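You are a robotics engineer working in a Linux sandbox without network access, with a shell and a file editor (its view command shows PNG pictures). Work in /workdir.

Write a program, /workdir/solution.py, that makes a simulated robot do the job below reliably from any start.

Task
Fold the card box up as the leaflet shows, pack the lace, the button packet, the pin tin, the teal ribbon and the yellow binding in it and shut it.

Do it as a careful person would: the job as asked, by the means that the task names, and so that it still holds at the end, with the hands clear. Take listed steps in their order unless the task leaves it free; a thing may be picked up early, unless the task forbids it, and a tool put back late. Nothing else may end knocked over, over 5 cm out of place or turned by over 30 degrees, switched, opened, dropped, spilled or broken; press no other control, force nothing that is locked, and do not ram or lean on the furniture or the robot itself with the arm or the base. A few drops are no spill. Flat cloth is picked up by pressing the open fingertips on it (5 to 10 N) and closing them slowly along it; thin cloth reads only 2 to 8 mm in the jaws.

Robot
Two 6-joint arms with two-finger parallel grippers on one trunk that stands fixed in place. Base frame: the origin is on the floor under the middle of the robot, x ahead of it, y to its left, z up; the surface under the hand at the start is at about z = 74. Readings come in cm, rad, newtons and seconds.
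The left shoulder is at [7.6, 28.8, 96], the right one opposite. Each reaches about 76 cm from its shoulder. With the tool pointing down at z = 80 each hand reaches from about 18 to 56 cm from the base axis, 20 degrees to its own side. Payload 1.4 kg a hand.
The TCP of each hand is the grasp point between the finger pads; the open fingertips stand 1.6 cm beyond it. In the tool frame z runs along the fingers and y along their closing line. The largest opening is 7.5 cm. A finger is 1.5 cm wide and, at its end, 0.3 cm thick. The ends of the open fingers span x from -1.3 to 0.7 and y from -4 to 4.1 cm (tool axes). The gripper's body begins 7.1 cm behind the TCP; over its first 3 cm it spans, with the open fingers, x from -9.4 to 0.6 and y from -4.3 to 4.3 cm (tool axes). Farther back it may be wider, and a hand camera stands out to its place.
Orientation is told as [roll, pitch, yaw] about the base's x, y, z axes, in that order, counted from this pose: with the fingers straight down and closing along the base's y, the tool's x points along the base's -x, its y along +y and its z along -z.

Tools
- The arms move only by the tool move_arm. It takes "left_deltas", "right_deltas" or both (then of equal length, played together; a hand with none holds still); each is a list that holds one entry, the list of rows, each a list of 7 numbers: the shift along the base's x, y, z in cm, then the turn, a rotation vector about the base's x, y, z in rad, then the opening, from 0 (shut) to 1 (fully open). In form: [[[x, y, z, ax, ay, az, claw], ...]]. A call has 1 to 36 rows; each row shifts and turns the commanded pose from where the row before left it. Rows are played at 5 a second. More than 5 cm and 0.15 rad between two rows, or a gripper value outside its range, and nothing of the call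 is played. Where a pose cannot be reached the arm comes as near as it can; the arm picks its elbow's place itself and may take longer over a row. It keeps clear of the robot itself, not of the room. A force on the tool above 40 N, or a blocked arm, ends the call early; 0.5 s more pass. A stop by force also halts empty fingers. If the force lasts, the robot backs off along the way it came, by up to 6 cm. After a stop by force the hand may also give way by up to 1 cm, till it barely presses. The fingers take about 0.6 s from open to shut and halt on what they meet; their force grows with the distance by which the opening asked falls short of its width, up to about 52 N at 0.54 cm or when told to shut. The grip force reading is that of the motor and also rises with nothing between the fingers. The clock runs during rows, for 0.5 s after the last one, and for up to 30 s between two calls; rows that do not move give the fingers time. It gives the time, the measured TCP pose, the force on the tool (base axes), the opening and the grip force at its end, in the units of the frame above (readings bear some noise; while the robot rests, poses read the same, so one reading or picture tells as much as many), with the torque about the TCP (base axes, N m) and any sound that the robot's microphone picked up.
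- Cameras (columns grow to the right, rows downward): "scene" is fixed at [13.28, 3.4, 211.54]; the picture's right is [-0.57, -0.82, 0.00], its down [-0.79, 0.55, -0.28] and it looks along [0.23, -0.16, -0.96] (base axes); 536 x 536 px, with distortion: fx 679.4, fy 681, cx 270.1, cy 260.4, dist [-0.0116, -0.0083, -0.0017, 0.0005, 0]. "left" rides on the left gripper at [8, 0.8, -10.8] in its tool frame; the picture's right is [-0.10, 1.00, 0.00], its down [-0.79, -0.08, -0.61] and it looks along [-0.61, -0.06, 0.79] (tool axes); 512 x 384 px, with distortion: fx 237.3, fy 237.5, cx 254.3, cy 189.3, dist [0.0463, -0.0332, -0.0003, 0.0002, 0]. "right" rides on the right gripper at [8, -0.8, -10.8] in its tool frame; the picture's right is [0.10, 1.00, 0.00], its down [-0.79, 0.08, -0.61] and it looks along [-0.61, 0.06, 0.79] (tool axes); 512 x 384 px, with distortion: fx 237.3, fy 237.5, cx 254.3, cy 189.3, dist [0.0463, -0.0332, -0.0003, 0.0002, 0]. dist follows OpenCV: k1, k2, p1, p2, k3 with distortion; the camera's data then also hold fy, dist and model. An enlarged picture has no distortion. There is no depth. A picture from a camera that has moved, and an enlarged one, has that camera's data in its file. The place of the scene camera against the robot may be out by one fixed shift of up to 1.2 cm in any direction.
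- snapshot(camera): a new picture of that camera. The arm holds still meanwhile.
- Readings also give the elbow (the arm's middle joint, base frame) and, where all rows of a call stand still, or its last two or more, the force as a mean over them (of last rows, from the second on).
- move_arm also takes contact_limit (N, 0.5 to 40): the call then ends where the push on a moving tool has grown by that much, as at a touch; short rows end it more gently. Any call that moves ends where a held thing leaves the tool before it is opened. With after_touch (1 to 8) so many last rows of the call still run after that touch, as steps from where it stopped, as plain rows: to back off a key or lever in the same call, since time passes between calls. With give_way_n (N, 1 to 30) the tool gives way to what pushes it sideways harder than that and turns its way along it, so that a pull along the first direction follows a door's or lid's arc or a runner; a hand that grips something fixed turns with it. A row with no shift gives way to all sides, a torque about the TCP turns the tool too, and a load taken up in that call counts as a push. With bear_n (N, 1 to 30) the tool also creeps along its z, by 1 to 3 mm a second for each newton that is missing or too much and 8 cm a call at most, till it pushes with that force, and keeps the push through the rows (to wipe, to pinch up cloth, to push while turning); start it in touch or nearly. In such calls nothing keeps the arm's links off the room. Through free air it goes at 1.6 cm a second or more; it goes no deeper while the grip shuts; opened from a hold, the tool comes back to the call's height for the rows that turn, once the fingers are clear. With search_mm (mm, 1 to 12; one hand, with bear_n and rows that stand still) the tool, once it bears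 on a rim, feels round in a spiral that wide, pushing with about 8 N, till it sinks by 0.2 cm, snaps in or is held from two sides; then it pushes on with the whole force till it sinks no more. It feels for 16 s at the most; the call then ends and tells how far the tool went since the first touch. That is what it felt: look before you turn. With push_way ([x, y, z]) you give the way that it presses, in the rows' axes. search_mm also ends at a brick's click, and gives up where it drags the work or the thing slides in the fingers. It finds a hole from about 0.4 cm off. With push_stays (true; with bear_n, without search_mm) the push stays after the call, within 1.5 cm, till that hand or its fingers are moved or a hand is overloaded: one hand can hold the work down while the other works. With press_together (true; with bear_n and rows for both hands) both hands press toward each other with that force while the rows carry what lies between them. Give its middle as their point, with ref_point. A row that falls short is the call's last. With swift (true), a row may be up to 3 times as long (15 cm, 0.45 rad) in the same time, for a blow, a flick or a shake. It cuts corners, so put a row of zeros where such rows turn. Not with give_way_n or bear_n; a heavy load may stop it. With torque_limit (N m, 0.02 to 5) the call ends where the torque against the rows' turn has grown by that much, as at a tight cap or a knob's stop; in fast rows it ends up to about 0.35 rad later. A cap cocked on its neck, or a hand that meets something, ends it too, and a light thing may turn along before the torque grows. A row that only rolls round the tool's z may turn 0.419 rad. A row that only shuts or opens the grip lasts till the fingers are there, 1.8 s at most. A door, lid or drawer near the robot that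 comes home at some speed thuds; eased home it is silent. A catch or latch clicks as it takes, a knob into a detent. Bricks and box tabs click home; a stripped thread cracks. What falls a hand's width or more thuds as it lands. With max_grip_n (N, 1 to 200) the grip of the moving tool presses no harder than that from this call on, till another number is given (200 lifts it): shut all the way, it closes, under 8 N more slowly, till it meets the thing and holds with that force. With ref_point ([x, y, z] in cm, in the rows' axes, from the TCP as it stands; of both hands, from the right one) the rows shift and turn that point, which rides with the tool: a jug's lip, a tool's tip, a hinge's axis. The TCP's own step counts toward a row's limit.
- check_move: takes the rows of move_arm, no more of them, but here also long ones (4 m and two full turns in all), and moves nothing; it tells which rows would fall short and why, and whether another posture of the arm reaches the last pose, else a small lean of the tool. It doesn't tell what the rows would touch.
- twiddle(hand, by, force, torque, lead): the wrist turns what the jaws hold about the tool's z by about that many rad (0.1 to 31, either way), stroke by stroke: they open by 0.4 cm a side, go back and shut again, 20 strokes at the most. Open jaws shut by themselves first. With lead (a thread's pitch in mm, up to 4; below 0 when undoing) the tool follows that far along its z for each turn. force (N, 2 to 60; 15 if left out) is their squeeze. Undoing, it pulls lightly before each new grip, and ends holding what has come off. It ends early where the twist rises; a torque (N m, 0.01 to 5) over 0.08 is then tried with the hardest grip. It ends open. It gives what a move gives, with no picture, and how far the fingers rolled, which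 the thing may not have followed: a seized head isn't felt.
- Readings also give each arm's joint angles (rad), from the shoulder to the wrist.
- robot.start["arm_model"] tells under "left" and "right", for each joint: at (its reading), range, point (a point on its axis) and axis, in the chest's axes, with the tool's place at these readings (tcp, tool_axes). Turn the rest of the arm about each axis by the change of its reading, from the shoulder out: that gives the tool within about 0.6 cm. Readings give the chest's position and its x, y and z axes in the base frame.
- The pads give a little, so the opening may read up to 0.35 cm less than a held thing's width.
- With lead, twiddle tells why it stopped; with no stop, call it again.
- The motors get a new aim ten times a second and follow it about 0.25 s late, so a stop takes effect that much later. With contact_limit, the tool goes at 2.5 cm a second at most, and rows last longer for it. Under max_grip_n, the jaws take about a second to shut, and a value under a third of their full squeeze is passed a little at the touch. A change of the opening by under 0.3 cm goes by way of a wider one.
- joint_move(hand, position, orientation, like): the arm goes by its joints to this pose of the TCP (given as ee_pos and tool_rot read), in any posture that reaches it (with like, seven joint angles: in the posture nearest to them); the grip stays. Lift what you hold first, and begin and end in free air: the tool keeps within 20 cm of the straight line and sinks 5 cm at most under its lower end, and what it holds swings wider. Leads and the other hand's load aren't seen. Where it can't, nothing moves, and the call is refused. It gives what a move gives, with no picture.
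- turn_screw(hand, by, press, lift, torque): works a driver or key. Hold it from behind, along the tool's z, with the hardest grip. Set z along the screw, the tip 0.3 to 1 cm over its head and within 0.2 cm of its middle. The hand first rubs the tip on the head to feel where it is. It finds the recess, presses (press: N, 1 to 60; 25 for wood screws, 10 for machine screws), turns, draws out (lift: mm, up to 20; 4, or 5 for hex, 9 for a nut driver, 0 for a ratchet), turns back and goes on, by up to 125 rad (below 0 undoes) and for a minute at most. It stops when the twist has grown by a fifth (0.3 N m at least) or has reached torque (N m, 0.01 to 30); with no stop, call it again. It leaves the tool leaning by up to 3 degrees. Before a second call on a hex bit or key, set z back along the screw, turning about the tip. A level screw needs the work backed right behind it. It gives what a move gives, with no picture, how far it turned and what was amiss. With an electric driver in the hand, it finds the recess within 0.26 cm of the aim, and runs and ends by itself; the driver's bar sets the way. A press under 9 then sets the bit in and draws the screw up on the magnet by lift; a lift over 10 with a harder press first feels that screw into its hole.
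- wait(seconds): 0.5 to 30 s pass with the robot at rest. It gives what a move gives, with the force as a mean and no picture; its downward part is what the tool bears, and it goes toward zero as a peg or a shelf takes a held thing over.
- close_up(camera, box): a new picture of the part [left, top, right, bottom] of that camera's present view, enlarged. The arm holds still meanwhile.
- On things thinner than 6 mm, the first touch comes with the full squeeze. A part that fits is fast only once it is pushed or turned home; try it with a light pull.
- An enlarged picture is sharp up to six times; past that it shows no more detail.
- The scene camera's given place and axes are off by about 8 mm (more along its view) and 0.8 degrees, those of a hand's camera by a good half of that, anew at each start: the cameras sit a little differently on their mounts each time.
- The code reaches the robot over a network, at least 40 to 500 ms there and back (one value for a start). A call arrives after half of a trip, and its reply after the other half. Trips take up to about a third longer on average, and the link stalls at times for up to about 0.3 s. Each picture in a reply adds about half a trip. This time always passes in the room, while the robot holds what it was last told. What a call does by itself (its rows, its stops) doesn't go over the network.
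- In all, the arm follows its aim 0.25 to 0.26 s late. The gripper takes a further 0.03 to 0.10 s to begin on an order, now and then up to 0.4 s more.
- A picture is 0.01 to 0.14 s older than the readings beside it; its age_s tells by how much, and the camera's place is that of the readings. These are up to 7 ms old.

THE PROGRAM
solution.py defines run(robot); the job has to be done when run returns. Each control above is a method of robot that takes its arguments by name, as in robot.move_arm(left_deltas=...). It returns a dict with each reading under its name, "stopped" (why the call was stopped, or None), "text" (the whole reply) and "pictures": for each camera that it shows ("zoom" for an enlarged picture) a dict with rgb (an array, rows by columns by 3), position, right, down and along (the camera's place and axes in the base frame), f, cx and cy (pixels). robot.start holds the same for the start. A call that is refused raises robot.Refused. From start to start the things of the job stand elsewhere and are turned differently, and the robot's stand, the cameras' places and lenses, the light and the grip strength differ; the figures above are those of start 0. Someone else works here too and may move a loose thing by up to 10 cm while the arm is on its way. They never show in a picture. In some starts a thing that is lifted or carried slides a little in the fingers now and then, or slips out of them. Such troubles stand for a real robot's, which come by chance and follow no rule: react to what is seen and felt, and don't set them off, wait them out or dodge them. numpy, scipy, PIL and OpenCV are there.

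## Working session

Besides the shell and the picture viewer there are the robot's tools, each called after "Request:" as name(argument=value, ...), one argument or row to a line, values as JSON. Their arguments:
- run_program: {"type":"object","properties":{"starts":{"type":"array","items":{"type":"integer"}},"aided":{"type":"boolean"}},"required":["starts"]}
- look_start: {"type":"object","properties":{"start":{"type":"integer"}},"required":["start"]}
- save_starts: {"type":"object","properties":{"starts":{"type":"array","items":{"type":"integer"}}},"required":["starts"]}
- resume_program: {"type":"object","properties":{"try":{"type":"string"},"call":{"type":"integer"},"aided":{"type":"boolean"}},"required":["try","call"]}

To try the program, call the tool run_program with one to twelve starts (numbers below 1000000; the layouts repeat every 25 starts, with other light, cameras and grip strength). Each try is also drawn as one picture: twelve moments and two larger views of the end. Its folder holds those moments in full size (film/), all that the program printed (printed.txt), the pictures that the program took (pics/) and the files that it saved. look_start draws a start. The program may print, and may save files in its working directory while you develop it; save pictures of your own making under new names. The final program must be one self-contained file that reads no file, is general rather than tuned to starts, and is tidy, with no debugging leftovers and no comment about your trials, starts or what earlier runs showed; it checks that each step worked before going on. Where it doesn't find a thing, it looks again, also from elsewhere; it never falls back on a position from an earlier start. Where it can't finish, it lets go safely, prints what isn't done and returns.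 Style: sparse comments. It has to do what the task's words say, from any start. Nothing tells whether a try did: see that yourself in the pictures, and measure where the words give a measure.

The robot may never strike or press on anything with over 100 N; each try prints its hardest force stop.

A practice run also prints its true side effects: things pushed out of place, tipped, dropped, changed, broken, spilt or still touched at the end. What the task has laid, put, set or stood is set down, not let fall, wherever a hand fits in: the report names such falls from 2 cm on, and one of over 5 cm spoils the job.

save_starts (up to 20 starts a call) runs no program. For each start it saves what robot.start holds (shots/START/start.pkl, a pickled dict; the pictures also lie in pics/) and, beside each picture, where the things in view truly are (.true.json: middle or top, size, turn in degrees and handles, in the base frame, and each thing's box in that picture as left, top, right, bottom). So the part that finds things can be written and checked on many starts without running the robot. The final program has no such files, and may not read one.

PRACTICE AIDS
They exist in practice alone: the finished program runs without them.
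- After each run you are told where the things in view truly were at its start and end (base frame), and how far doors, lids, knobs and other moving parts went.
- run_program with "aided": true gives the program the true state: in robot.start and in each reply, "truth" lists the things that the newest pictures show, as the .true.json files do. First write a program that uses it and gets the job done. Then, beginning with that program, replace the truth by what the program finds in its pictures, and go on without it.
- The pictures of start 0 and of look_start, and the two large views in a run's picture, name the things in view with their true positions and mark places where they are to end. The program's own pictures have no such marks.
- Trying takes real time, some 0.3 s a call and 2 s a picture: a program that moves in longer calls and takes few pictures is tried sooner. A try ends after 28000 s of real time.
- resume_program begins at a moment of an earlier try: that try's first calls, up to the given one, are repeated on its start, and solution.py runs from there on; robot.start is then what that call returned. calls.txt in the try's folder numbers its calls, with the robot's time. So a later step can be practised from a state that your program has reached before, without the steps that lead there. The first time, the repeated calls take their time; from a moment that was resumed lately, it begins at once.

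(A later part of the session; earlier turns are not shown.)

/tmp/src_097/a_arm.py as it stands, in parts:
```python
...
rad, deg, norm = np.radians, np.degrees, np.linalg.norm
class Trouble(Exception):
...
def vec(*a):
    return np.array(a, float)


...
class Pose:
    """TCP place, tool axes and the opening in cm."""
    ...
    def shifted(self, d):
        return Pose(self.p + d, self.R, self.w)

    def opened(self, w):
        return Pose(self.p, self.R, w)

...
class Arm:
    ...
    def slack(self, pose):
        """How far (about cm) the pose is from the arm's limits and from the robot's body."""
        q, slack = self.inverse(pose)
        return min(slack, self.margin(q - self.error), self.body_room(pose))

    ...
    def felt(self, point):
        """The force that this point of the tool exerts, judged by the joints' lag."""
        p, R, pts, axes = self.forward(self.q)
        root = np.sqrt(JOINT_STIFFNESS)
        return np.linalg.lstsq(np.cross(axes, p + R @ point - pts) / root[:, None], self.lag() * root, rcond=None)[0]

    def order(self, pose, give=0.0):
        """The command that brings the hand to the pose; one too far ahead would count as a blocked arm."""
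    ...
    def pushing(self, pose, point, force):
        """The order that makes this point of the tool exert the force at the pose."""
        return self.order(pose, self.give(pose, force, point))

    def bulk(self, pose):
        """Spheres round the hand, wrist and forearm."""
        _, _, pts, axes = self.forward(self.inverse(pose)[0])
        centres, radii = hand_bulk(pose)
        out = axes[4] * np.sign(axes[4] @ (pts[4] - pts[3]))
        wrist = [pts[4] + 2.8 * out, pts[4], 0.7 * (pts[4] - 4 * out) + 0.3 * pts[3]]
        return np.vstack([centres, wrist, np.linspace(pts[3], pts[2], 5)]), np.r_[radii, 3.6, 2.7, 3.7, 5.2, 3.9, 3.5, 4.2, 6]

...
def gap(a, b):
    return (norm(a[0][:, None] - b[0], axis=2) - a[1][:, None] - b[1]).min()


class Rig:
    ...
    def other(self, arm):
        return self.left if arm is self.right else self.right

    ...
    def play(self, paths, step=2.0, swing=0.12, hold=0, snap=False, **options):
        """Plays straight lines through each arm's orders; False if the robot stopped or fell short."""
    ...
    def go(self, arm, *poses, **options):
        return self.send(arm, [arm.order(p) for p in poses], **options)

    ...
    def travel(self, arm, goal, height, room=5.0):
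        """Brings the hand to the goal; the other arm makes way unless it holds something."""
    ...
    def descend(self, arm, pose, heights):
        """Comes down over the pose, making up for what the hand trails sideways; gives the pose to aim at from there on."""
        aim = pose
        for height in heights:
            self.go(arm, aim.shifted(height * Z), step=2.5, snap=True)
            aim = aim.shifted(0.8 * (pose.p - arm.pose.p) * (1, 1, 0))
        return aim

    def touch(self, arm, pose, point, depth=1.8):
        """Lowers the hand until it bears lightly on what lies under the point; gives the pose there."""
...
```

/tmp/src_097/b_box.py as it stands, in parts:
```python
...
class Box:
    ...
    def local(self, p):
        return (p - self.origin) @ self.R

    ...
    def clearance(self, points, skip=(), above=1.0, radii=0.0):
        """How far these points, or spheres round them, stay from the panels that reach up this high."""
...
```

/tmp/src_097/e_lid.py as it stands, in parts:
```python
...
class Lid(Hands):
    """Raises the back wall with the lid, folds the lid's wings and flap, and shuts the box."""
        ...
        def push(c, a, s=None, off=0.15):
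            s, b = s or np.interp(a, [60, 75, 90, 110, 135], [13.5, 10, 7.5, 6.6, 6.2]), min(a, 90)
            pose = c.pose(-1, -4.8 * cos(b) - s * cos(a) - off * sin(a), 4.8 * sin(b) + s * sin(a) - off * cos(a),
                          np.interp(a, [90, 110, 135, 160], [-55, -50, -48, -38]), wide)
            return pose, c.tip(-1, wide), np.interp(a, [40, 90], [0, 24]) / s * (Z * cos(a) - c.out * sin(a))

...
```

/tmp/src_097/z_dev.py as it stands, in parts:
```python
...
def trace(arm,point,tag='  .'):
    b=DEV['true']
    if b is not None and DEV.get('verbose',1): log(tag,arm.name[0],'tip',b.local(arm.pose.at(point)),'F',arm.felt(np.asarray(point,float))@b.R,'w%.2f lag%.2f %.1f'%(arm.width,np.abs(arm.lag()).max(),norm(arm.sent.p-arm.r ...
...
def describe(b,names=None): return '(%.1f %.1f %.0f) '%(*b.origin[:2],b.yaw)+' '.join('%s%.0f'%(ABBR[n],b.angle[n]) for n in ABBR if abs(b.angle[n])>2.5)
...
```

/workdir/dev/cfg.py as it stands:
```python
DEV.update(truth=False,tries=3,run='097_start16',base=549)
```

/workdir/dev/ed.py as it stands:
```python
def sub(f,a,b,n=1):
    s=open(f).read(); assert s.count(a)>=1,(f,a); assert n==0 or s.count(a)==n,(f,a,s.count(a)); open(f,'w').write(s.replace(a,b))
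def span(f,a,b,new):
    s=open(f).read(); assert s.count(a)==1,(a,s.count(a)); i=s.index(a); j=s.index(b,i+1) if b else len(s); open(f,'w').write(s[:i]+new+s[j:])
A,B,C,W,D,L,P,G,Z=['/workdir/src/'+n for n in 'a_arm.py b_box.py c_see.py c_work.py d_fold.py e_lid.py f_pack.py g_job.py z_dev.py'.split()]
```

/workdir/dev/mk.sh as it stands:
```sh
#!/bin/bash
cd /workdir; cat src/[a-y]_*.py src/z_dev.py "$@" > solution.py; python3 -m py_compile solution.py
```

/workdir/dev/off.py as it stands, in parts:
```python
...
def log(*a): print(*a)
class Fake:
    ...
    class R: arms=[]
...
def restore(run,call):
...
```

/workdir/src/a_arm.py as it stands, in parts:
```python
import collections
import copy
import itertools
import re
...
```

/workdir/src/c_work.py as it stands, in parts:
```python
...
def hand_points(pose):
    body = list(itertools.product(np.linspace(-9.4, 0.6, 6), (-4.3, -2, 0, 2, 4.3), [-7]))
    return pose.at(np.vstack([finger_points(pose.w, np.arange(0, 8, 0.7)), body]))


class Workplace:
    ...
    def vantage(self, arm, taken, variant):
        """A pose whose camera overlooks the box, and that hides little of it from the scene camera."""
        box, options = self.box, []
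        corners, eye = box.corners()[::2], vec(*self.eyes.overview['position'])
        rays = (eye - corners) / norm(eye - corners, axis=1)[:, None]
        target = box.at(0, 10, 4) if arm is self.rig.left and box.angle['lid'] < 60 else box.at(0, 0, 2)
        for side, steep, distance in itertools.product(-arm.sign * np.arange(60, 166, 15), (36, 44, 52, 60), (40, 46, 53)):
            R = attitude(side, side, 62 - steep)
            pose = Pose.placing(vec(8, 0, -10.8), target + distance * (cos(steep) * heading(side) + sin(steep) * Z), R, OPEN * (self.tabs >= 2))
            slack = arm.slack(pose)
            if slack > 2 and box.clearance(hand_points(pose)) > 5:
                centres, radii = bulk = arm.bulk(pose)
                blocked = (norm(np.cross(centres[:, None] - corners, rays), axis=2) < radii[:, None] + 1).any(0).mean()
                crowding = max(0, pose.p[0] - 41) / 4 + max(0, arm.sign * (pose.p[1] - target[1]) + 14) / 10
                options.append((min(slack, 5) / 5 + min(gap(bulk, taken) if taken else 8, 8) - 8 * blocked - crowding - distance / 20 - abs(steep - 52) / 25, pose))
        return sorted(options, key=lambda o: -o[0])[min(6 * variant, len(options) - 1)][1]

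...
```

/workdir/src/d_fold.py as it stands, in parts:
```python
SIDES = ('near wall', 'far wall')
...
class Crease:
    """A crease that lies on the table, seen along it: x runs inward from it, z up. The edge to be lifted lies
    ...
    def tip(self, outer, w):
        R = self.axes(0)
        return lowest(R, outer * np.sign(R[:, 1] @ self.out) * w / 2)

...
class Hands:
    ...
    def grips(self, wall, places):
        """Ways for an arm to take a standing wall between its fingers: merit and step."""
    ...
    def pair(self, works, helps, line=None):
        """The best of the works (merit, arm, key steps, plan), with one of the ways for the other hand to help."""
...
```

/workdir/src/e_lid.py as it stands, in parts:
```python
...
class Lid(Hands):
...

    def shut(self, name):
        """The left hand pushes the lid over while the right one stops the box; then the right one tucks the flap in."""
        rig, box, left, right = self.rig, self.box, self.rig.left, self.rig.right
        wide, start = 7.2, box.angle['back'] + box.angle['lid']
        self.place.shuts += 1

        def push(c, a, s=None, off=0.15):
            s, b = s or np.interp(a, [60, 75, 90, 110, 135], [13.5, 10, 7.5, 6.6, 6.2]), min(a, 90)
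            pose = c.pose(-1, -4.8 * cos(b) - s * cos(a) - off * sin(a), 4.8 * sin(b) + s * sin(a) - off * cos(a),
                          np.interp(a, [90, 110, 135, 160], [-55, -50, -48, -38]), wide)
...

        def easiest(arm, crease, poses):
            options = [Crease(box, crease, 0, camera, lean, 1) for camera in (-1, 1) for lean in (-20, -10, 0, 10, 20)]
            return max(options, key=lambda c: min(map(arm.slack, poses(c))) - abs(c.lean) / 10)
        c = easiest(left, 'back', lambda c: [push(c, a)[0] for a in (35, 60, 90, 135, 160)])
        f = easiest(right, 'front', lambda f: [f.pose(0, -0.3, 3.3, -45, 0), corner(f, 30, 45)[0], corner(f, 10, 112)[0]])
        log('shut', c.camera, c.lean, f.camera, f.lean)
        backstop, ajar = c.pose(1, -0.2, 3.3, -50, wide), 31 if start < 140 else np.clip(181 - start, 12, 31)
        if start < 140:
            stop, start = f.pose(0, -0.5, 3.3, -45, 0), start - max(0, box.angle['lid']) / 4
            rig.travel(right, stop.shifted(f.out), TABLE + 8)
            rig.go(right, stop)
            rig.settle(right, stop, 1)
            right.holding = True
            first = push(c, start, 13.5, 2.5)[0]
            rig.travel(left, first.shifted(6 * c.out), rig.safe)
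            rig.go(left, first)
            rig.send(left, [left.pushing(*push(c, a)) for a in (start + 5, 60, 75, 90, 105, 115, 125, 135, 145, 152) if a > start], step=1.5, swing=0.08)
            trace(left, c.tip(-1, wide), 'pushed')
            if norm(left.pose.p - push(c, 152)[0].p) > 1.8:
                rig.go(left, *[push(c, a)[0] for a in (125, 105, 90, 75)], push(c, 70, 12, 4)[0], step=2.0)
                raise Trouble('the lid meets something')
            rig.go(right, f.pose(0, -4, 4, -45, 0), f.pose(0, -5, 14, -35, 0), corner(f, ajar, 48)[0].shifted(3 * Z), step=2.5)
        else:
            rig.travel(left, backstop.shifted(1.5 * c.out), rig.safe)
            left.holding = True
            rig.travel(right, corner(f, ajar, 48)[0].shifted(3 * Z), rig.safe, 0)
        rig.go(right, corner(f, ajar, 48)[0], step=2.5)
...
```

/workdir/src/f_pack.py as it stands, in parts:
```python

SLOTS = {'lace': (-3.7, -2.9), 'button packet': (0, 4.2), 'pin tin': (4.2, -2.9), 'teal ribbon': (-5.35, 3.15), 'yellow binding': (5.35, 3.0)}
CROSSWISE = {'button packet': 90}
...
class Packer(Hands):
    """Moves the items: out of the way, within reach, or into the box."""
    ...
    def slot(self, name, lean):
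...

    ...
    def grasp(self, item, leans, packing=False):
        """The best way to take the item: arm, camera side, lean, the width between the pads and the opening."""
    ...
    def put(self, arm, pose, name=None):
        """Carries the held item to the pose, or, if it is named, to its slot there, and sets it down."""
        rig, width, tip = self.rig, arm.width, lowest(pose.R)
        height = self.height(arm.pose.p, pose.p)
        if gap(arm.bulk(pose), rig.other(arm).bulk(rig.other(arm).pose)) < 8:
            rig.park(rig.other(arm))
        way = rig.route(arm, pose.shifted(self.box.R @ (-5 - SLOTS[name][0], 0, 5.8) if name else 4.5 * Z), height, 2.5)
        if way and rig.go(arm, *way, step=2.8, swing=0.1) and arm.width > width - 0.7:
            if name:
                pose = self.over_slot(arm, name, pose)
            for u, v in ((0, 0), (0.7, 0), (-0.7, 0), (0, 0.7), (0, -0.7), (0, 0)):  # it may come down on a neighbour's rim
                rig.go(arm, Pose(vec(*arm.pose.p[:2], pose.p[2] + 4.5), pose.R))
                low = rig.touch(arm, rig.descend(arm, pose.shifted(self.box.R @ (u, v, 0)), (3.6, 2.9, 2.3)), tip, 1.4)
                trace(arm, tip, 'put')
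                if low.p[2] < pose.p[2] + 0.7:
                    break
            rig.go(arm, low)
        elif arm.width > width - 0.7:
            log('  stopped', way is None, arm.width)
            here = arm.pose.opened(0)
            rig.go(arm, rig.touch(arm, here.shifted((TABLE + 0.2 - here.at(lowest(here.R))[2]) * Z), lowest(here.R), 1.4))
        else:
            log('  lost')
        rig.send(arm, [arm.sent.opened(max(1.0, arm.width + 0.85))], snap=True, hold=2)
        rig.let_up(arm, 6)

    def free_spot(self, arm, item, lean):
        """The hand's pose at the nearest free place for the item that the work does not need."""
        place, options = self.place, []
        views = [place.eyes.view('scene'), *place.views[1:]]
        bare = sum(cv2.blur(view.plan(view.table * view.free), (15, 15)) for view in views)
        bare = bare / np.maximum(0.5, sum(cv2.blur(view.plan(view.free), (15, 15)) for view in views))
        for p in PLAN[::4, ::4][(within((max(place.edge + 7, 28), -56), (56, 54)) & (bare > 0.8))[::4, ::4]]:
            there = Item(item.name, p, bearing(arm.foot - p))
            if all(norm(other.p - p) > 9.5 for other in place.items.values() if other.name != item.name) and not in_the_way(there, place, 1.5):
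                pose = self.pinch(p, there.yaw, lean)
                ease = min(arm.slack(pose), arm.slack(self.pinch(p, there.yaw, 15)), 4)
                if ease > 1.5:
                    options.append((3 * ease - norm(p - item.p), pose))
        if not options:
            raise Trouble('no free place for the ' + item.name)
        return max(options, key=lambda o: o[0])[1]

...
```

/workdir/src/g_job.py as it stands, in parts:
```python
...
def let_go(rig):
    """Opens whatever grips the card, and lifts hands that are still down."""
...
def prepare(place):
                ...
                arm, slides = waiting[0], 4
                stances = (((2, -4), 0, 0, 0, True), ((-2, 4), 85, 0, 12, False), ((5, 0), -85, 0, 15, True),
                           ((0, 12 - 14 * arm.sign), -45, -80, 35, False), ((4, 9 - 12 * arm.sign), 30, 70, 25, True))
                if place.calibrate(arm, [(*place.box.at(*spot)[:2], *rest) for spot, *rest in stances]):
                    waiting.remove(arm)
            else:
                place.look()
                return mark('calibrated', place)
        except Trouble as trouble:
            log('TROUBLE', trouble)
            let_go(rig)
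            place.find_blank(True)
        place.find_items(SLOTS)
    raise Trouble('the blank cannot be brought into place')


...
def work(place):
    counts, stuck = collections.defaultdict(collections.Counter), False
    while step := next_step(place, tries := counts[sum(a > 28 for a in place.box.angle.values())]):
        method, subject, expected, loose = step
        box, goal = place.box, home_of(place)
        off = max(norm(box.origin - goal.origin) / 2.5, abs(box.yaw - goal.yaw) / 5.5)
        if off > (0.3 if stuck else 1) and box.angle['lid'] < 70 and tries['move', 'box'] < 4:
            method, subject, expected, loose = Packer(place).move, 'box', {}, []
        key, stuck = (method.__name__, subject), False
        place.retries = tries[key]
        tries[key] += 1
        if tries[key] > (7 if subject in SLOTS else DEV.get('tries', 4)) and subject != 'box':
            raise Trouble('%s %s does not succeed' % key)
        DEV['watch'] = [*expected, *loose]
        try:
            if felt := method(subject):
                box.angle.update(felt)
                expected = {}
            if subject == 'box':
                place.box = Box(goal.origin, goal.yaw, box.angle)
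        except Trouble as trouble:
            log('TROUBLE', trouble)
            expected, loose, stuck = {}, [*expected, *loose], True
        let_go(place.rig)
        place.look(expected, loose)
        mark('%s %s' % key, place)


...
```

```bash
cd /workdir; python3 - <<'E'
import cv2,glob,numpy as np,pickle
d='runs/097_start14/'
ims=[cv2.imread(d+f) for f in ('hover1.png','pics/638_left.png','pics/684_zoom.png','film/07_1196s.png')]
print([i.shape for i in ims])
ims=[cv2.resize(i,(int(i.shape[1]*480/i.shape[0]),480)) for i in ims]
a=np.hstack(ims[:2]); b=np.hstack(ims[2:]); w=max(a.shape[1],b.shape[1])
cv2.imwrite('/tmp/a.png',np.vstack([np.pad(x,((0,0),(0,w-x.shape[1]),(0,0))) for x in (a,b)]))
E
cat > /tmp/y.py <<'E'
import sys; sys.path.insert(0,'dev')
from off import *
place=restore('097_start14',571); P=Packer(place); box=place.box; print(describe(box)); item=place.items['lace']; print(item.p,item.yaw)
g=P.grasp(item,(15,22,30,37),True); print(g[0].name,g[1:]); arm=g[0]
for lean in (15,22,30,37):
  pose=P.slot('lace',lean).opened(5)
  for dz in (0,1.6,4,6):
    q=pose.shifted(dz*Z); c,r=arm.bulk(q)
    cl=[box.clearance(c[i:i+1],radii=r[i:i+1]) for i in range(len(c))]
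    print(lean,dz,'slack %.1f'%arm.slack(q),'hand %.2f'%box.clearance(hand_points(q),['base']),'bulk',np.argsort(cl)[:4],np.sort(cl)[:4],'cam',box.local(c[17]))
E
python3 /tmp/y.py; sed -n '/def clearance/,/^$/p' src/b_box.py
```

```text
[(384, 512, 3), (384, 512, 3), (536, 536, 3), (400, 640, 3)]
(38.9 -8.6 13) nW89 fW89 nF90 fF90 nB102 fB98 F90 I180 B32 nw90 fw86 fl55
[36.35 33.75 74.  ] 166.0
left (np.float64(166.0), 30, 5.0, 7.4)
15 0 slack 2.6 hand 0.21 bulk [ 7  6  8 11] [0.96 1.09 1.7  3.73] cam [-15.02  -2.9   11.59]
15 1.6 slack 2.4 hand 0.73 bulk [6 7 8 0] [1.09 1.79 2.92 4.22] cam [-15.02  -2.9   13.19]
15 4 slack 2.1 hand 1.53 bulk [6 7 0 8] [1.19 3.8  4.3  5.09] cam [-15.02  -2.9   15.59]
15 6 slack 1.7 hand 2.29 bulk [6 0 7 8] [2.37 4.93 5.67 6.99] cam [-15.02  -2.9   17.59]
22 0 slack 3.6 hand 0.12 bulk [ 7  6  8 11] [0.97 1.09 1.91 3.56] cam [-16.14  -2.9   10.19]
22 1.6 slack 3.5 hand 0.66 bulk [6 7 8 0] [1.09 1.84 3.19 4.22] cam [-16.14  -2.9   11.79]
22 4 slack 3.1 hand 1.50 bulk [6 7 0 8] [1.19 3.86 4.3  5.38] cam [-16.14  -2.9   14.19]
22 6 slack 2.7 hand 2.29 bulk [6 0 7 8] [2.39 4.94 5.73 7.29] cam [-16.14  -2.9   16.19]
30 0 slack 4.7 hand 0.12 bulk [ 7  6  8 11] [0.97 1.09 2.08 3.22] cam [-17.19  -2.9    8.42]
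30 1.6 slack 4.5 hand 0.60 bulk [6 7 8 1] [1.09 1.83 3.39 4.16] cam [-17.19  -2.9   10.02]
30 4 slack 4.2 hand 1.46 bulk [6 7 0 1] [1.19 3.84 4.31 5.54] cam [-17.19  -2.9   12.42]
30 6 slack 3.8 hand 2.28 bulk [6 0 7 1] [2.39 4.94 5.71 7.06] cam [-17.19  -2.9   14.42]
37 0 slack 5.5 hand 0.09 bulk [7 6 8 5] [0.94 1.09 2.15 2.58] cam [-17.88  -2.9    6.74]
37 1.6 slack 5.4 hand 0.52 bulk [6 7 8 1] [1.09 1.76 3.47 3.71] cam [-17.88  -2.9    8.34]
37 4 slack 5.0 hand 1.42 bulk [6 7 0 1] [1.19 3.75 4.34 5.16] cam [-17.88  -2.9   10.74]
37 6 slack 4.7 hand 2.28 bulk [6 0 7 1] [2.38 4.96 5.62 6.73] cam [-17.88  -2.9   12.74]
    def clearance(self, points, skip=(), above=1.0, radii=0.0):
        """How far these points, or spheres round them, stay from the panels that reach up this high."""
        least = 99.0
        for (name, (R, t)), outline, bounds in zip(self.frames().items(), OUTLINES, BOUNDS):
            if name not in skip and (outline @ R[2] + t[2]).max() > TABLE + above:
                p = (points - t) @ R
                least = min(least, (norm(p - np.clip(p, *bounds), axis=-1) - radii).min())
        return least
```

View /tmp/a.png

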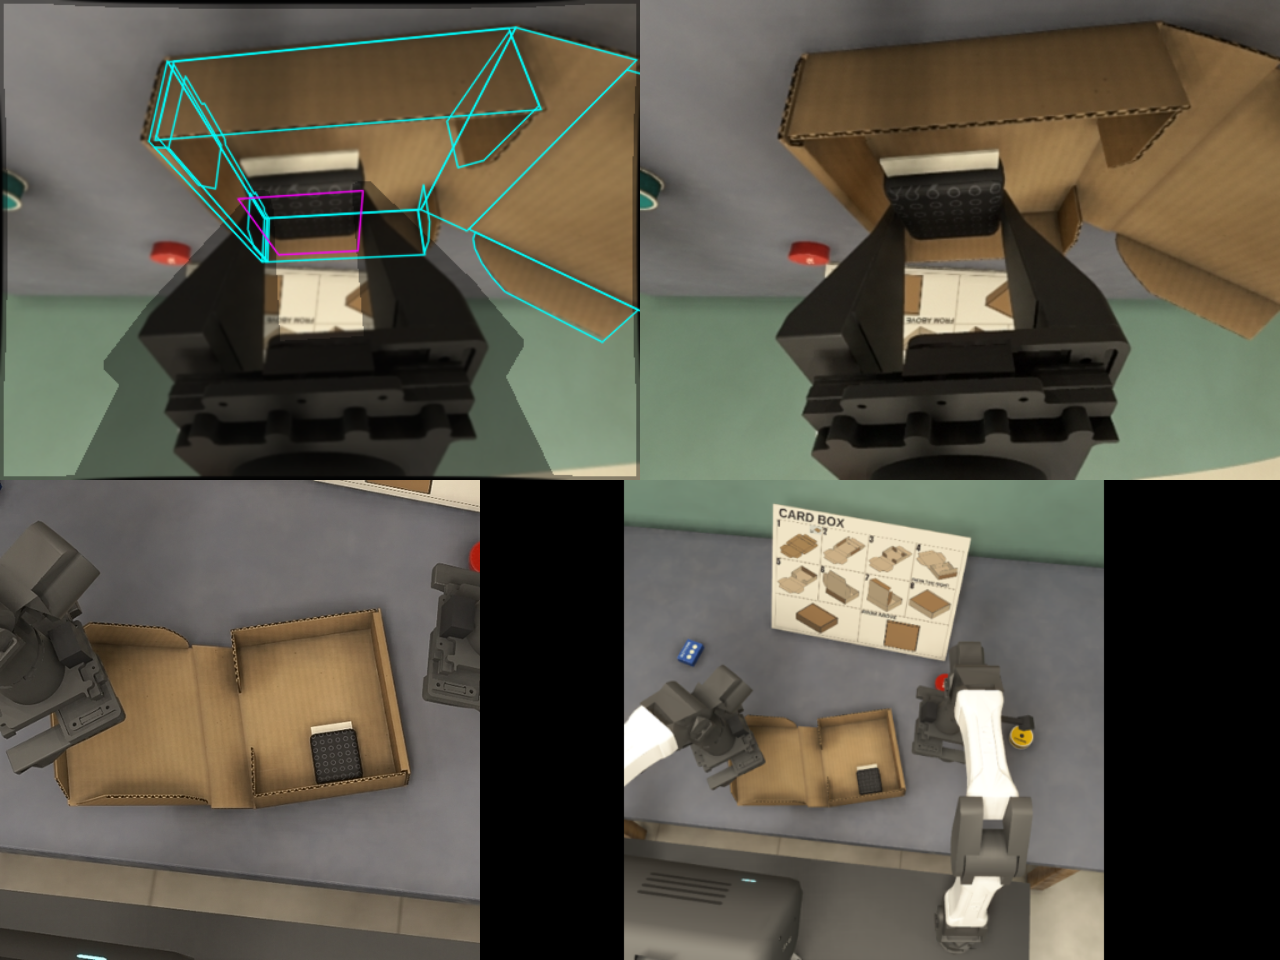

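```bash
cd /workdir; for f in $(grep -l "^pushed" runs/*/log.txt); do awk -v f=$f '/^== /{last=$0} /^pushed/{n=split(last,a,"\\) "); print substr(f,6,12), substr($0,10,125), "|", substr(a[n],1,48)}' $f; done | sed 's/  */ /g' | tail -42
```

```text
084_start17/ tip [-0.55 3.08 8.14] F [-0.29 -2.15 -3.7 ] w7.20 lag0.04 1.5 (40.1 -7.9 12) nB90 fB90 B90 L56 nw86? fw85? fl54 | nW89 fW89? nF90 fF90? nB83? fB83? F90 T81 I98 B2
087_start14/ tip [0.27 2.61 8.21] F [-0.84 -3.55 -4.57] w7.24 lag0.06 1.5 (39.2 -7.7 12) nB90 fB90 B90 L53 nw86? fw86 fl54 | nW90 fW89? nF90? fF90? nB84 fB83? F90 I179 B30? 
087_start19/ tip [-1.33 2.18 8.31] F [ 0.1 -1.39 -3.67] w7.26 lag0.04 1.7 (39.7 -8.9 12) nB90 fB90 B90 L56 nw85? fw85? fl55 | nW89 fW89? nF90 fF90? nB84 fB83? F90 I179 B32? n
088_start0/l tip [0.11 3.79 9.02] F [ -0.18 -10.65 -9.46] w7.26 lag0.10 2.2 (38.8 -8.9 12) nB90 fB90 B90 L41 nw85 fw84 fl53? | nW90 fW89? nF90? fF90? nB88? fB82? F90 I179 B29 
088_start2/l tip [-0.28 3.57 8.16] F [ 0.7 -2.46 -3.92] w7.28 lag0.06 1.4 (38.5 -8.8 11) nB90 fB90 B90 L57 nw87 fw85? fl56 | nW89 fW90? nF90? fF90? nB84? fB85? F90 I179 B35 
088_start4/l tip [0.66 2.66 8.26] F [-0.04 -0.72 -3.32] w7.18 lag0.04 1.7 (38.2 -8.7 12) nB90 fB90 B90 L56 nw85? fw84? fl53 | nW89 fW90? nF90? fF90 nB83? fB85? F90 I179 B31 n
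088_start6/l tip [0.06 3.06 8.39] F [ 0.2 -1.52 -3.95] w7.16 lag0.05 1.7 (38.3 -9.2 8) nB90 fB90 B90 L56 nw85? fw85? fl56? | nW89 fW89? nF90 fF90 nB83? fB89? F90 I179 B33? n
088_start7/l tip [1.16 3.48 8.6 ] F [-0.35 -3.49 -5.08] w7.19 lag0.08 1.8 (38.2 -9.1 10) nB90 fB90 B90 L54 nw85? fw84? fl52? | nW89 fW89? nF90 fF90? nB84? fB84? F90 I179 B34? 
095_start13/ tip [-0.73 3.6 8.36] F [ 0.14 -4.45 -5.09] w7.18 lag0.05 1.6 (39.6 -9.1 13) B90 L55 nw85? fw83? fl54? | nW89 fW89? nF90 fF90? nB86? fB89? F90 I179 B32? 
096_start6/l tip [0.37 3.06 7.98] F [-0.36 -1.31 -3.07] w7.23 lag0.05 1.4 (38.4 -9.4 8) B90 L59 nw85? fw85? fl55 | nW89 fW89? nF90 fF90 nB83? fB91? F90 I179 B34? n
097_start10/ tip [-1.65 2.56 8.58] F [ 0.24 -3.88 -5.32] w7.20 lag0.05 1.8 (39.7 -7.6 13) B90 L53 nw88 fw85? fl55 | nW90 fW89 nF90? fF90? nB85? fB90? F90 I179 B32? 
097_start14/ tip [-0.29 3.22 9.13] F [-0.14 -8.3 -8.33] w7.21 lag0.10 2.2 (40.2 -8.7 13) B91 L41 nw84 fw84 fl55? | nW90 fW89 nF90? fF90? nB86? fB89? F90 I179 B30? 
097_start14/ tip [-0.32 3.74 8.94] F [-0.2 -9.03 -8.49] w7.20 lag0.09 2.0 (39.4 -8.8 12) B87 L44 nw83 fw84 fl77? | nW92 fW89 nF90? fF90? nB91? fB89? F90 I179 B45? 
097_start14/ tip [-0.44 3.37 9.18] F [-0.02 -8.06 -8.26] w7.23 lag0.10 2.2 (39.6 -9.3 11) B88 L44 nw80 fw84 fl74? | nW90 fW89 nF90? fF90? nB91? fB89? F90 I179 B26? 
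097_start15/ tip [-1.09 2.09 8.36] F [-0.27 -1.37 -3.77] w7.22 lag0.03 1.8 (39.9 -8.0 12) B90 L57 nw86? fw86 fl54 | nW89 fW89? nF90 fF90? nB84? fB88? F90 I179 B32 n
097_start18/ tip [0.85 3.52 8.01] F [-0.3 -1.85 -3.32] w7.21 lag0.07 1.3 (39.3 -9.7 11) B90 L58 nw85? fw86 fl54 | nW90 fW89? nF90 fF90? nB91? fB88? F90 I179 B32 L
097_start19/ tip [-1.4 2.24 8.21] F [ 0.15 -1.2 -3.41] w7.18 lag0.04 1.6 (40.5 -8.8 14) B90 L57 nw85? fw85? fl55 | nW89 fW89? nF90 fF90? nB86? fB91? F90 I179 B31? 
```

```bash
cd /workdir; grep -h "^twisted" runs/097*/log.txt | grep -v " fl" | sed 's/  */ /g; s/.*) //' | tr '\n' ';'; echo; grep -h "== fold_wing" runs/097*/log.txt | sed 's/.*I179//' | tr '\n' ';'; echo; for s in 097_start10 097_start18 088_start0 087_start14 097_start15; do echo $s; grep "^== " runs/$s/log.txt | sed -n '/I179/p' | sed 's/| call.*) / /' | cut -c1-50 | awk '{printf "%s; ", $0}' | sed 's/nF[0-9?]*//g; s/fF[0-9?]*//g; s/nB[0-9?]*//g; s/  */ /g'; echo; done; ls runs/097_start10 | head -30 | tr '\n' ' '
```

```text
nw165;fw162;nw165;fw162;nw164;fw160;nw162;fw161;nw164;fw162;nw166;fw162;nw165;fw162;
 B37? L3 nw84 fl-6; B36? L-2 nw84 fw85 fl-6; B34? L3 nw84 fl-6; B34? L-2 nw84 fw84 fl-6; B90? L3 nw86 fl-3; B34? L-2 nw86 fw83 fl-5; B36? L2 nw85; B36? L-2 nw85 fw85 fl-4; B35? L4 nw85 fl-4; B35? L-2 nw85 fw84? fl-6; B37? L4 nw85 fl-7; B35? L2 nw85 fw85 fl-6; B3? L5 nw84 fl-4; B36? L-2 nw84 fw84 fl-7;
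097_start10
== roll_front front nW89 fW89? fB; == move box nW89 fW89? fB90? F90 ; == fold_ear near back ear nW89 fW89? ; == raise_back back nW90? fW89? fB; == fold_wing near wing nW90? fW89? ; == fold_wing far wing nW90? fW89? ; == fold_flap flap nW90? fW89? fB9; == pack lace nW90 fW89 fB90? F9; == pack button packet nW90 fW89 ; == pack pin tin nW90 fW89 fB90?; == pack teal ribbon nW90 fW89 f; == pack teal ribbon nW90 fW89 f; == pack yellow binding nW90 fW89 ; == shut lid nW90? fW89? fB90 F90 ; 
097_start18
== roll_front front nW89 fW89? fB; == move box nW89 fW89? fB88? F90 ; == fold_ear near back ear nW89 fW89? ; == raise_back back nW90 fW89? fB8; == fold_wing near wing nW90 fW89? ; == fold_wing far wing nW90 fW89? ; == fold_flap flap nW90 fW89? fB8; == pack lace nW90 fW89? fB88? F; == pack button packet nW90 fW89? ; == pack pin tin nW90 fW89? fB88; == pack teal ribbon nW90 fW89? ; == pack teal ribbon nW90 fW89? ; == pack yellow binding nW90 fW89? ; == shut lid nW90 fW89? fB89? F90 ; 
088_start0
== lock_front front nW89 fW89? fB; == move box nW89 fW89? fB87? F90 ; == fold_ear near back ear nW89 fW89? ; == fold_ear far back ear nW89 fW89? ; == raise_back back nW90? fW89? fB; == fold_wing near wing nW90? fW89? ; == fold_wing far wing nW90? fW89? ; == fold_flap flap nW90 fW89? fB8; == pack teal ribbon nW90 fW89? ; == pack pin tin nW90 fW89? fB87; == pack yellow binding nW90 fW89? ; == pack lace nW92 fW89? fB87? F; == pack button packet nW92 fW89? ; == move box nW90 fW89? fB82? F9; == shut lid nW90 fW89? fB87? F90; == pack yellow binding nW90 fW89? ; == pack yellow binding nW90 fW89? ; == move box nW90 fW89? fB87? F90; == pack yellow binding nW90 fW89? ; == pack yellow binding nW90? fW91? ; == move box nW90 fW91? fB87? F9; == pack yellow binding nW90 fW91? ; == pack yellow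 binding nW90 fW91? ; 
087_start14
== lock_front front nW90? fW89? f; == drag 11 nW90 fW89? fB82? F90 I; == raise_back back nW90? fW89? fB; == fold_wing near wing nW90? fW89? ; == fold_wing far wing nW90? fW89? ; == fold_flap flap nW90? fW89? fB8; == pack teal ribbon nW90 fW89? ; == pack pin tin nW90 fW89? fB83?; == pack yellow binding nW90 fW89? ; == pack yellow binding nW90 fW89? ; == pack lace nW90 fW89? fB83? F9; == pack button packet nW90 fW89? ; == shut lid nW90? fW89? fB90 F90 ; 
097_start15
== roll_front front nW89 fW89? fB; == move box nW89 fW89? fB90? F90 ; == raise_back back nW90 fW89? fB; == fold_wing near wing nW89 fW89? ; == fold_wing far wing nW89 fW89? ; == fold_flap flap nW89 fW89? fB9; == pack lace nW89 fW89? fB90? F9; == pack button packet nW89 fW89? ; == pack pin tin nW89 fW89? fB90?; == pack teal ribbon nW89 fW89? f; == pack yellow binding nW89 fW89? ; == shut lid nW89 fW89? fB89? F90 ; 
calls.txt film film.png hover1.pkl hover1.png hover2.pkl hover2.png hover3.pkl hover3.png hover4.pkl hover4.png hover5.pkl hover5.png log.txt look1.pkl look10.pkl look11.pkl look12.pkl look13.pkl look14.pkl look15.pkl look16.pkl look17.pkl look18.pkl look19.pkl look2.pkl look20.pkl look21.pkl look22.pkl look23.pkl 
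```

```bash
cd /workdir; python3 - <<'E'
import sys; sys.path.insert(0,'dev')
from ed import *
sub(P,"SLOTS = {'lace': (-3.7, -2.9), 'button packet': (0, 4.2), 'pin tin': (4.2, -2.9),","SLOTS = {'lace': (-3.2, -2.9), 'button packet': (0, 4.2), 'pin tin': (4.6, -2.9),")
sub(P,'''                rig.go(arm, Pose(vec(*arm.pose.p[:2], pose.p[2] + 4.5), pose.R))
                low = rig.touch(arm, rig.descend(arm, pose.shifted(self.box.R @ (u, v, 0)), (3.6, 2.9, 2.3)), tip, 1.4)''',
'''                rig.go(arm, Pose(vec(*arm.pose.p[:2], max(arm.pose.p[2], pose.p[2] + 3.5)), pose.R))
                low = rig.touch(arm, rig.descend(arm, pose.shifted(self.box.R @ (u, v, 0)), (arm.pose.p[2] - pose.p[2], 3.2, 2.3)), tip, 1.4)''')
sub(L,'''    def shut(self, name):
''','''    def spread_walls(self):
        """Leans both side walls out as far as their ears let them, so that the wings find room between them."""
        rig, out = self.rig, self.box.R @ X

        def hooks(wall):
            return lambda arm: [(merit, (pose.shifted(0.7 * Z), *rest)) for merit, (pose, *rest) in self.grips(wall, [-3])(arm)
                                if self.box.clearance(arm.bulk(pose)[0][12:], radii=arm.bulk(pose)[1][12:]) > 1]
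        arm, near, far = self.pair([(merit, arm, [step], step[0]) for arm in rig.arms for merit, step in hooks('near wall')(arm)], hooks('far wall'))
        hands = {arm: (near, -out), rig.other(arm): (far, out)}
        for arm, (pose, _) in hands.items():
            rig.travel(arm, pose.shifted(4 * Z), rig.safe)
            rig.go(arm, pose)
            arm.holding = True
        rig.play({arm: [arm.order(pose.shifted(1.4 * way)), arm.pushing(pose.shifted(1.8 * way), 1.6 * Z, 4 * way)] for arm, (pose, way) in hands.items()}, step=0.8, hold=2)
        trace(rig.left, 1.6 * Z, 'spread'); trace(rig.right, 1.6 * Z, 'spread')
        rig.play({arm: [arm.order(pose.shifted(0.5 * way)), arm.order(pose.shifted(0.5 * way + 5 * Z))] for arm, (pose, way) in hands.items()}, step=1.2)
        rig.left.holding = rig.right.holding = False

    def shut(self, name):
''')
sub(L,'''        if start < 140:
            stop, start''','''        if start < 140:
            with contextlib.suppress(Trouble):
                self.spread_walls()
            stop, start''')
sub(L,"if norm(left.pose.p - push(c, 152)[0].p) > 1.8:","if norm(left.pose.p - push(c, 152)[0].p) > 1.8 or norm(left.felt(c.tip(-1, wide))) > 9.5:")
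sub(A,"import collections\n","import collections\nimport contextlib\n")
sub(W,"        return sorted(options, key=lambda o: -o[0])[min","        if not options:\n            raise Trouble('the box is out of reach')\n        return sorted(options, key=lambda o: -o[0])[min")
sub(G,"    except Trouble as trouble:\n        log('GIVEN UP', trouble)\n        let_go(place.rig)","    except (Trouble, robot.Refused) as trouble:\n        log('GIVEN UP', trouble)\n        with contextlib.suppress(Trouble, robot.Refused):\n            let_go(place.rig)")
sub(G,"DEV['watch'] = [*expected, *loose]","DEV['watch'] = [*expected, *loose, *SIDES * (subject == 'lid')]")
E
cat > /tmp/y.py <<'E'
import sys; sys.path.insert(0,'dev')
from off import *
for run,call in (('097_start14',808),('097_start14',898),('097_start8',943)):
    place=restore(run,call); L=Lid(place)
    def stop(*a,**k): raise KeyboardInterrupt
    place.rig.travel=stop
    try: L.spread_walls()
    except KeyboardInterrupt: pass
E
python3 /tmp/y.py; echo "DEV.update(truth=False,tries=3,run='097_start8',base=943)" > dev/cfg.py; bash dev/mk.sh dev/cfg.py; grep -h -B1 "robot's body" runs/09[5-9]*/log.txt | cut -c1-190 | head -60
```

```text
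pair left  hold [ 9.15 -3.    4.85] [ 0.  0. -1.] room 2.6 merit 0.8
   seen button packet [-0.47 -0.26] -1
NOTE ["left hand out of reach, approached as far as the arm can: row 2 (row 2: the arm would meet the robot's body; short by 1.0 cm and 0.017 rad)"]
NOTE ["left hand out of reach, approached as far as the arm can: row 1 (row 1: the arm would meet the robot's body; short by 1.1 cm and 0.0 rad)"]
NOTE ["left hand out of reach, approached as far as the arm can: row 1 (row 1: the arm would meet the robot's body; short by 0.9 cm and 0.0 rad)"]
NOTE ["left hand out of reach, approached as far as the arm can: row 1 (row 1: the arm would meet the robot's body; short by 0.3 cm and 0.0 rad)"]
--
   seen button packet [-0.67 -0.21] -1
NOTE ["left hand out of reach, approached as far as the arm can: row 2 (row 2: the arm would meet the robot's body; short by 0.4 cm and 0.0 rad)"]
NOTE ["left hand out of reach, approached as far as the arm can: row 1 (row 1: the arm would meet the robot's body; short by 1.1 cm and 0.0 rad)"]
NOTE ["left hand out of reach, approached as far as the arm can: row 1 (row 1: the arm would meet the robot's body; short by 1.0 cm and 0.0 rad)"]
NOTE ["left hand out of reach, approached as far as the arm can: row 4 (row 4: the arm would meet the robot's body; short by 0.3 cm and 0.0 rad)"]
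NOTE ["left hand out of reach, approached as far as the arm can: row 1 (row 1: the arm would meet the robot's body; short by 0.5 cm and 0.0 rad)"]
--
   seen button packet [-0.58 -0.28] -3
NOTE ["left hand out of reach, approached as far as the arm can: row 2 (row 2: the arm would meet the robot's body; short by 0.4 cm and 0.017 rad)"]
NOTE ["left hand out of reach, approached as far as the arm can: row 1 (row 1: the arm would meet the robot's body; short by 1.0 cm and 0.0 rad)"]
NOTE ["left hand out of reach, approached as far as the arm can: row 1 (row 1: the arm would meet the robot's body; short by 0.9 cm and 0.0 rad)"]
NOTE ["left hand out of reach, approached as far as the arm can: row 2 (row 2: the arm would meet the robot's body; short by 0.3 cm and 0.0 rad)"]
NOTE ["left hand out of reach, approached as far as the arm can: row 1 (row 1: the arm would meet the robot's body; short by 0.4 cm and 0.0 rad)"]
--
   seen button packet [-0.56 -0.18] -1
NOTE ["left hand out of reach, approached as far as the arm can: row 2 (row 2: the arm would meet the robot's body; short by 0.4 cm and 0.0 rad)"]
NOTE ["left hand out of reach, approached as far as the arm can: row 1 (row 1: the arm would meet the robot's body; short by 1.0 cm and 0.0 rad)"]
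NOTE ["left hand out of reach, approached as far as the arm can: row 1 (row 1: the arm would meet the robot's body; short by 1.0 cm and 0.0 rad)"]
NOTE ["left hand out of reach, approached as far as the arm can: row 2 (row 2: the arm would meet the robot's body; short by 0.4 cm and 0.0 rad)"]
--
   seen button packet [-0.56 -0.18] -1
NOTE ["left hand out of reach, approached as far as the arm can: row 2 (row 2: the arm would meet the robot's body; short by 1.0 cm and 0.017 rad)"]
NOTE ["left hand out of reach, approached as far as the arm can: row 1 (row 1: the arm would meet the robot's body; short by 1.1 cm and 0.0 rad)"]
NOTE ["left hand out of reach, approached as far as the arm can: row 1 (row 1: the arm would meet the robot's body; short by 0.9 cm and 0.0 rad)"]
NOTE ["left hand out of reach, approached as far as the arm can: row 1 (row 1: the arm would meet the robot's body; short by 0.4 cm and 0.0 rad)"]
--
   seen button packet [-0.56 -0.18] -1
NOTE ["left hand out of reach, approached as far as the arm can: row 2 (row 2: the arm would meet the robot's body; short by 0.9 cm and 0.017 rad)"]
NOTE ["left hand out of reach, approached as far as the arm can: row 1 (row 1: the arm would meet the robot's body; short by 0.9 cm and 0.0 rad)"]
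NOTE ["left hand out of reach, approached as far as the arm can: row 1 (row 1: the arm would meet the robot's body; short by 0.9 cm and 0.0 rad)"]
NOTE ["left hand out of reach, approached as far as the arm can: row 1 (row 1: the arm would meet the robot's body; short by 0.4 cm and 0.0 rad)"]
--
   seen button packet [-0.67 -0.21] -1
NOTE ["left hand out of reach, approached as far as the arm can: row 2 (row 2: the arm would meet the robot's body; short by 1.1 cm and 0.017 rad)"]
NOTE ["left hand out of reach, approached as far as the arm can: row 1 (row 1: the arm would meet the robot's body; short by 1.0 cm and 0.0 rad)"]
NOTE ["left hand out of reach, approached as far as the arm can: row 1 (row 1: the arm would meet the robot's body; short by 1.0 cm and 0.0 rad)"]
NOTE ["left hand out of reach, approached as far as the arm can: row 1 (row 1: the arm would meet the robot's body; short by 0.3 cm and 0.0 rad)"]
--
== cleared lace | call 57 t104 cpu8 (52.6 -19.3 -19) 
NOTE ["left hand out of reach, approached as far as the arm can: row 4 (row 4: the arm would meet the robot's body; short by 0.5 cm and 0.0 rad)"]
--
pin r tip [ 1.84 -3.42  0.07] F [ -3.82  -0.57 -22.85] w0.00 lag0.11 6.6 (38.5 -9.5 -2) nW1 nF0 nB0
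NOTE ["left hand out of reach, approached as far as the arm can: row 2 (row 2: the arm would meet the robot's body; short by 0.8 cm and 0.0 rad)"]
--
pin r tip [ 1.74 -3.45  0.11] F [ -3.83  -0.6  -22.88] w0.00 lag0.11 6.7 (39.1 -9.1 -5) nW5 nF0 nB0
NOTE ["left hand out of reach, approached as far as the arm can: row 3 (row 3: the arm would meet the robot's body; short by 0.4 cm and 0.0 rad)"]
--
   look20 mis 0.41 off [-2.5   4.85] -39.6 nW+5 fW+6 nF+22 fF+19 nB-14 F+45 I-106 B-6
NOTE ["right hand out of reach, approached as far as the arm can: row 11 (row 11: the arm would meet the robot's body; short by 0.6 cm and 0.07 rad)"]
--
NOTE ['heard: thud, thud']
NOTE ["right hand out of reach, approached as far as the arm can: row 2 (row 2: the arm would meet the robot's body; short by 0.3 cm and 0.0 rad)"]
NOTE ["right hand out of reach, approached as far as the arm can: row 1 (row 1: the arm would meet the robot's body; short by 1.7 cm and 0.0 rad)"]Traceback (most recent call last):
  File "/tmp/y.py", line 7, in <module>
    try: L.spread_walls()
         ~~~~~~~~~~~~~~^^
  File "<string>", line 107, in spread_walls
  File "<string>", line 111, in pair
off.Trouble: the hands cannot both reach the box
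```

```bash
cd /workdir; cat > /tmp/y.py <<'E'
import sys; sys.path.insert(0,'dev')
from off import *
for run,call in (('097_start14',808),('097_start14',898)):
    place=restore(run,call); L=Lid(place); box=place.box; print(describe(box))
    for arm in place.rig.arms:
      for wall in SIDES:
        for v in (-3,0):
          print(arm.name,wall,v,[(int(round(deg(np.arcsin(pose.R[:,2]@box.R@-Y)))),int(np.sign(pose.R[:,0]@box.R@Y)),round(float(arm.slack(pose)),1),round(float(box.clearance(arm.bulk(pose)[0][12:], radii=arm.bulk(pose)[1][12:])),1)) for m,(pose,*_) in L.grips(wall,[v])(arm)])
E
python3 /tmp/y.py
```

```text
(40.0 -9.0 12) nW89 fW89 nF90 fF90 nB86 fB90 F90 I180 B29 nw90 fw86 fl55
left near wall -3 [(12, 1, 2.8, 5.1), (24, 1, 7.7, 3.9)]
left near wall 0 [(0, 1, 1.1, 4.2), (12, 1, 5.6, 5.1), (24, 1, 10.5, 2.5)]
left far wall -3 []
left far wall 0 [(24, 1, 1.6, 2.6)]
right near wall -3 [(24, -1, 12.1, 1.8), (12, -1, 12.3, 3.2), (0, -1, 11.6, 4.2), (-12, -1, 11.4, 5.1), (-24, -1, 12.4, 5.5), (0, 1, 5.7, 4.1), (12, 1, 1.2, 5.1)]
right near wall 0 [(24, -1, 11.5, 1.8), (12, -1, 11.6, 3.2), (0, -1, 10.9, 4.2), (-12, -1, 10.8, 5.1), (-24, -1, 11.8, 5.5), (-12, 1, 7.9, 3.2), (0, 1, 3.7, 4.2)]
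right far wall -3 [(0, 1, 6.0, 4.1), (12, 1, 5.2, 5.1), (24, 1, 4.3, 4.0), (24, -1, 2.1, 1.8), (12, -1, 3.6, 3.2), (0, -1, 4.2, 4.2), (-12, -1, 5.4, 5.1), (-24, -1, 6.9, 5.5)]
right far wall 0 [(-12, 1, 5.1, 3.2), (0, 1, 5.6, 4.2), (12, 1, 4.4, 5.1), (24, 1, 3.2, 2.6), (12, -1, 2.4, 3.2), (0, -1, 3.2, 4.2), (-12, -1, 4.7, 5.1), (-24, -1, 6.5, 5.5)]
(39.1 -8.8 11) nW89 fW89 nF90 fF90 nB100 fB96 F90 I180 B46 L26 nw80 fw81 fl77
left near wall -3 [(12, 1, 3.5, 2.0), (24, 1, 8.5, -0.1)]
left near wall 0 [(0, 1, 1.8, 1.5), (12, 1, 6.3, -0.3), (24, 1, 11.2, -0.6)]
left far wall -3 []
left far wall 0 [(24, 1, 2.2, -0.7)]
right near wall -3 [(12, -1, 11.5, 1.4), (0, -1, 10.7, 4.1), (-12, -1, 10.6, 5.1), (-24, -1, 11.5, 5.5), (0, 1, 4.9, 4.1)]
right near wall 0 [(-12, -1, 10.0, 3.7), (-24, -1, 11.0, 5.5), (-12, 1, 7.1, 3.2), (0, 1, 2.9, 1.5)]
right far wall -3 [(0, 1, 6.8, 4.1), (12, 1, 5.9, 2.0), (24, 1, 4.9, -0.2), (12, -1, 4.2, 2.1), (0, -1, 4.8, 4.0), (-12, -1, 6.2, 5.1), (-24, -1, 7.8, 5.5)]
right far wall 0 [(-12, 1, 4.6, 3.2), (0, 1, 5.5, 1.4), (12, 1, 5.1, -0.4), (24, 1, 3.7, -0.7), (24, -1, 1.0, -1.8), (-12, -1, 5.4, 3.7), (-24, -1, 7.4, 5.5)]
```

```bash
cd /workdir; cat > /tmp/y.py <<'E'
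import sys; sys.path.insert(0,'dev')
from off import *
for run,call in (('097_start14',808),('097_start14',898),('097_start8',943)):
    place=restore(run,call); L=Lid(place); box=place.box; print(describe(box)); l,r=place.rig.arms
    def opts(arm,wall):
        out=[]
        for v,camera,lean,roll in itertools.product((-4,-2,0,2),(-1,1),(-24,-12,0,12,24),(0,-12,-24)):
            c=Crease(box,wall,0,camera,lean,4.8); c.point=c.point+box.R@(0,v,0)
            pose=c.pose(-1,1.6,3.0,roll,1.0); b=arm.bulk(pose)
            if arm.slack(pose)>1.5 and box.clearance(hand_points(pose),[wall])>0.7 and box.clearance(b[0][12:],radii=b[1][12:])>0.7: out.append(((v,camera,lean,roll),b))
        return out
    for w1,w2 in (SIDES,SIDES[::-1]):
        A_,B_=opts(l,w1),opts(r,w2)
        G=sorted([(round(gap(a[1],b[1]),1),a[0],b[0]) for a in A_ for b in B_ if a[0][0]==b[0][0]],reverse=True)
        print(w1,len(A_),len(B_),G[:3],[g for g in G if g[1][3]==0 and g[2][3]==0][:2])
E
python3 /tmp/y.py | sed 's/np.float64//g'
```

```text
(40.0 -9.0 12) nW89 fW89 nF90 fF90 nB86 fB90 F90 I180 B29 nw90 fw86 fl55
near wall 28 46 [((8.2), (2, 1, 24, -24), (2, -1, -24, 0)), ((7.8), (0, 1, 24, -24), (0, -1, -24, 0)), ((7.4), (2, 1, 24, -24), (2, -1, -12, 0))] [((4.1), (2, 1, 24, 0), (2, -1, -24, 0)), ((4.0), (0, 1, 24, 0), (0, -1, -24, 0))]
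far wall 2 80 [((10.7), (0, -1, 24, 0), (0, 1, -12, -24)), ((10.5), (2, -1, 24, 0), (2, 1, -12, -24)), ((9.8), (2, -1, 24, 0), (2, 1, -24, -24))] [((3.8), (0, -1, 24, 0), (0, 1, -24, 0)), ((3.7), (2, -1, 24, 0), (2, 1, -24, 0))]
(39.1 -8.8 11) nW89 fW89 nF90 fF90 nB100 fB96 F90 I180 B46 L26 nw80 fw81 fl77
near wall 14 41 [((7.8), (2, 1, 12, -24), (2, -1, -24, 0)), ((6.7), (2, 1, 12, -24), (2, -1, -12, 0)), ((5.5), (-2, 1, 12, -24), (-2, -1, -12, 0))] [((3.3), (-2, 1, 24, 0), (-2, -1, 0, 0)), ((3.2), (-2, 1, 24, 0), (-2, -1, -12, 0))]
far wall 0 56 [] []
(38.4 -9.3 12) nW89 fW89 nF90 fF90 nB89 fB91 F90 I180 B32 nw87 fw84 fl55
near wall 29 59 [((8.9), (2, 1, 24, -24), (2, -1, -24, 0)), ((8.5), (0, 1, 24, -24), (0, -1, -24, 0)), ((8.3), (2, 1, 24, -24), (2, -1, -12, 0))] [((4.3), (2, 1, 24, 0), (2, -1, -24, 0)), ((4.2), (0, 1, 24, 0), (0, -1, -24, 0))]
far wall 3 80 [((10.7), (0, -1, 24, 0), (0, 1, -12, -24)), ((10.6), (2, -1, 24, 0), (2, 1, -12, -24)), ((10.6), (-2, -1, 24, 0), (-2, 1, -12, -24))] [((3.9), (0, -1, 24, 0), (0, 1, -24, 0)), ((3.9), (-2, -1, 24, 0), (-2, 1, 0, 0))]
```

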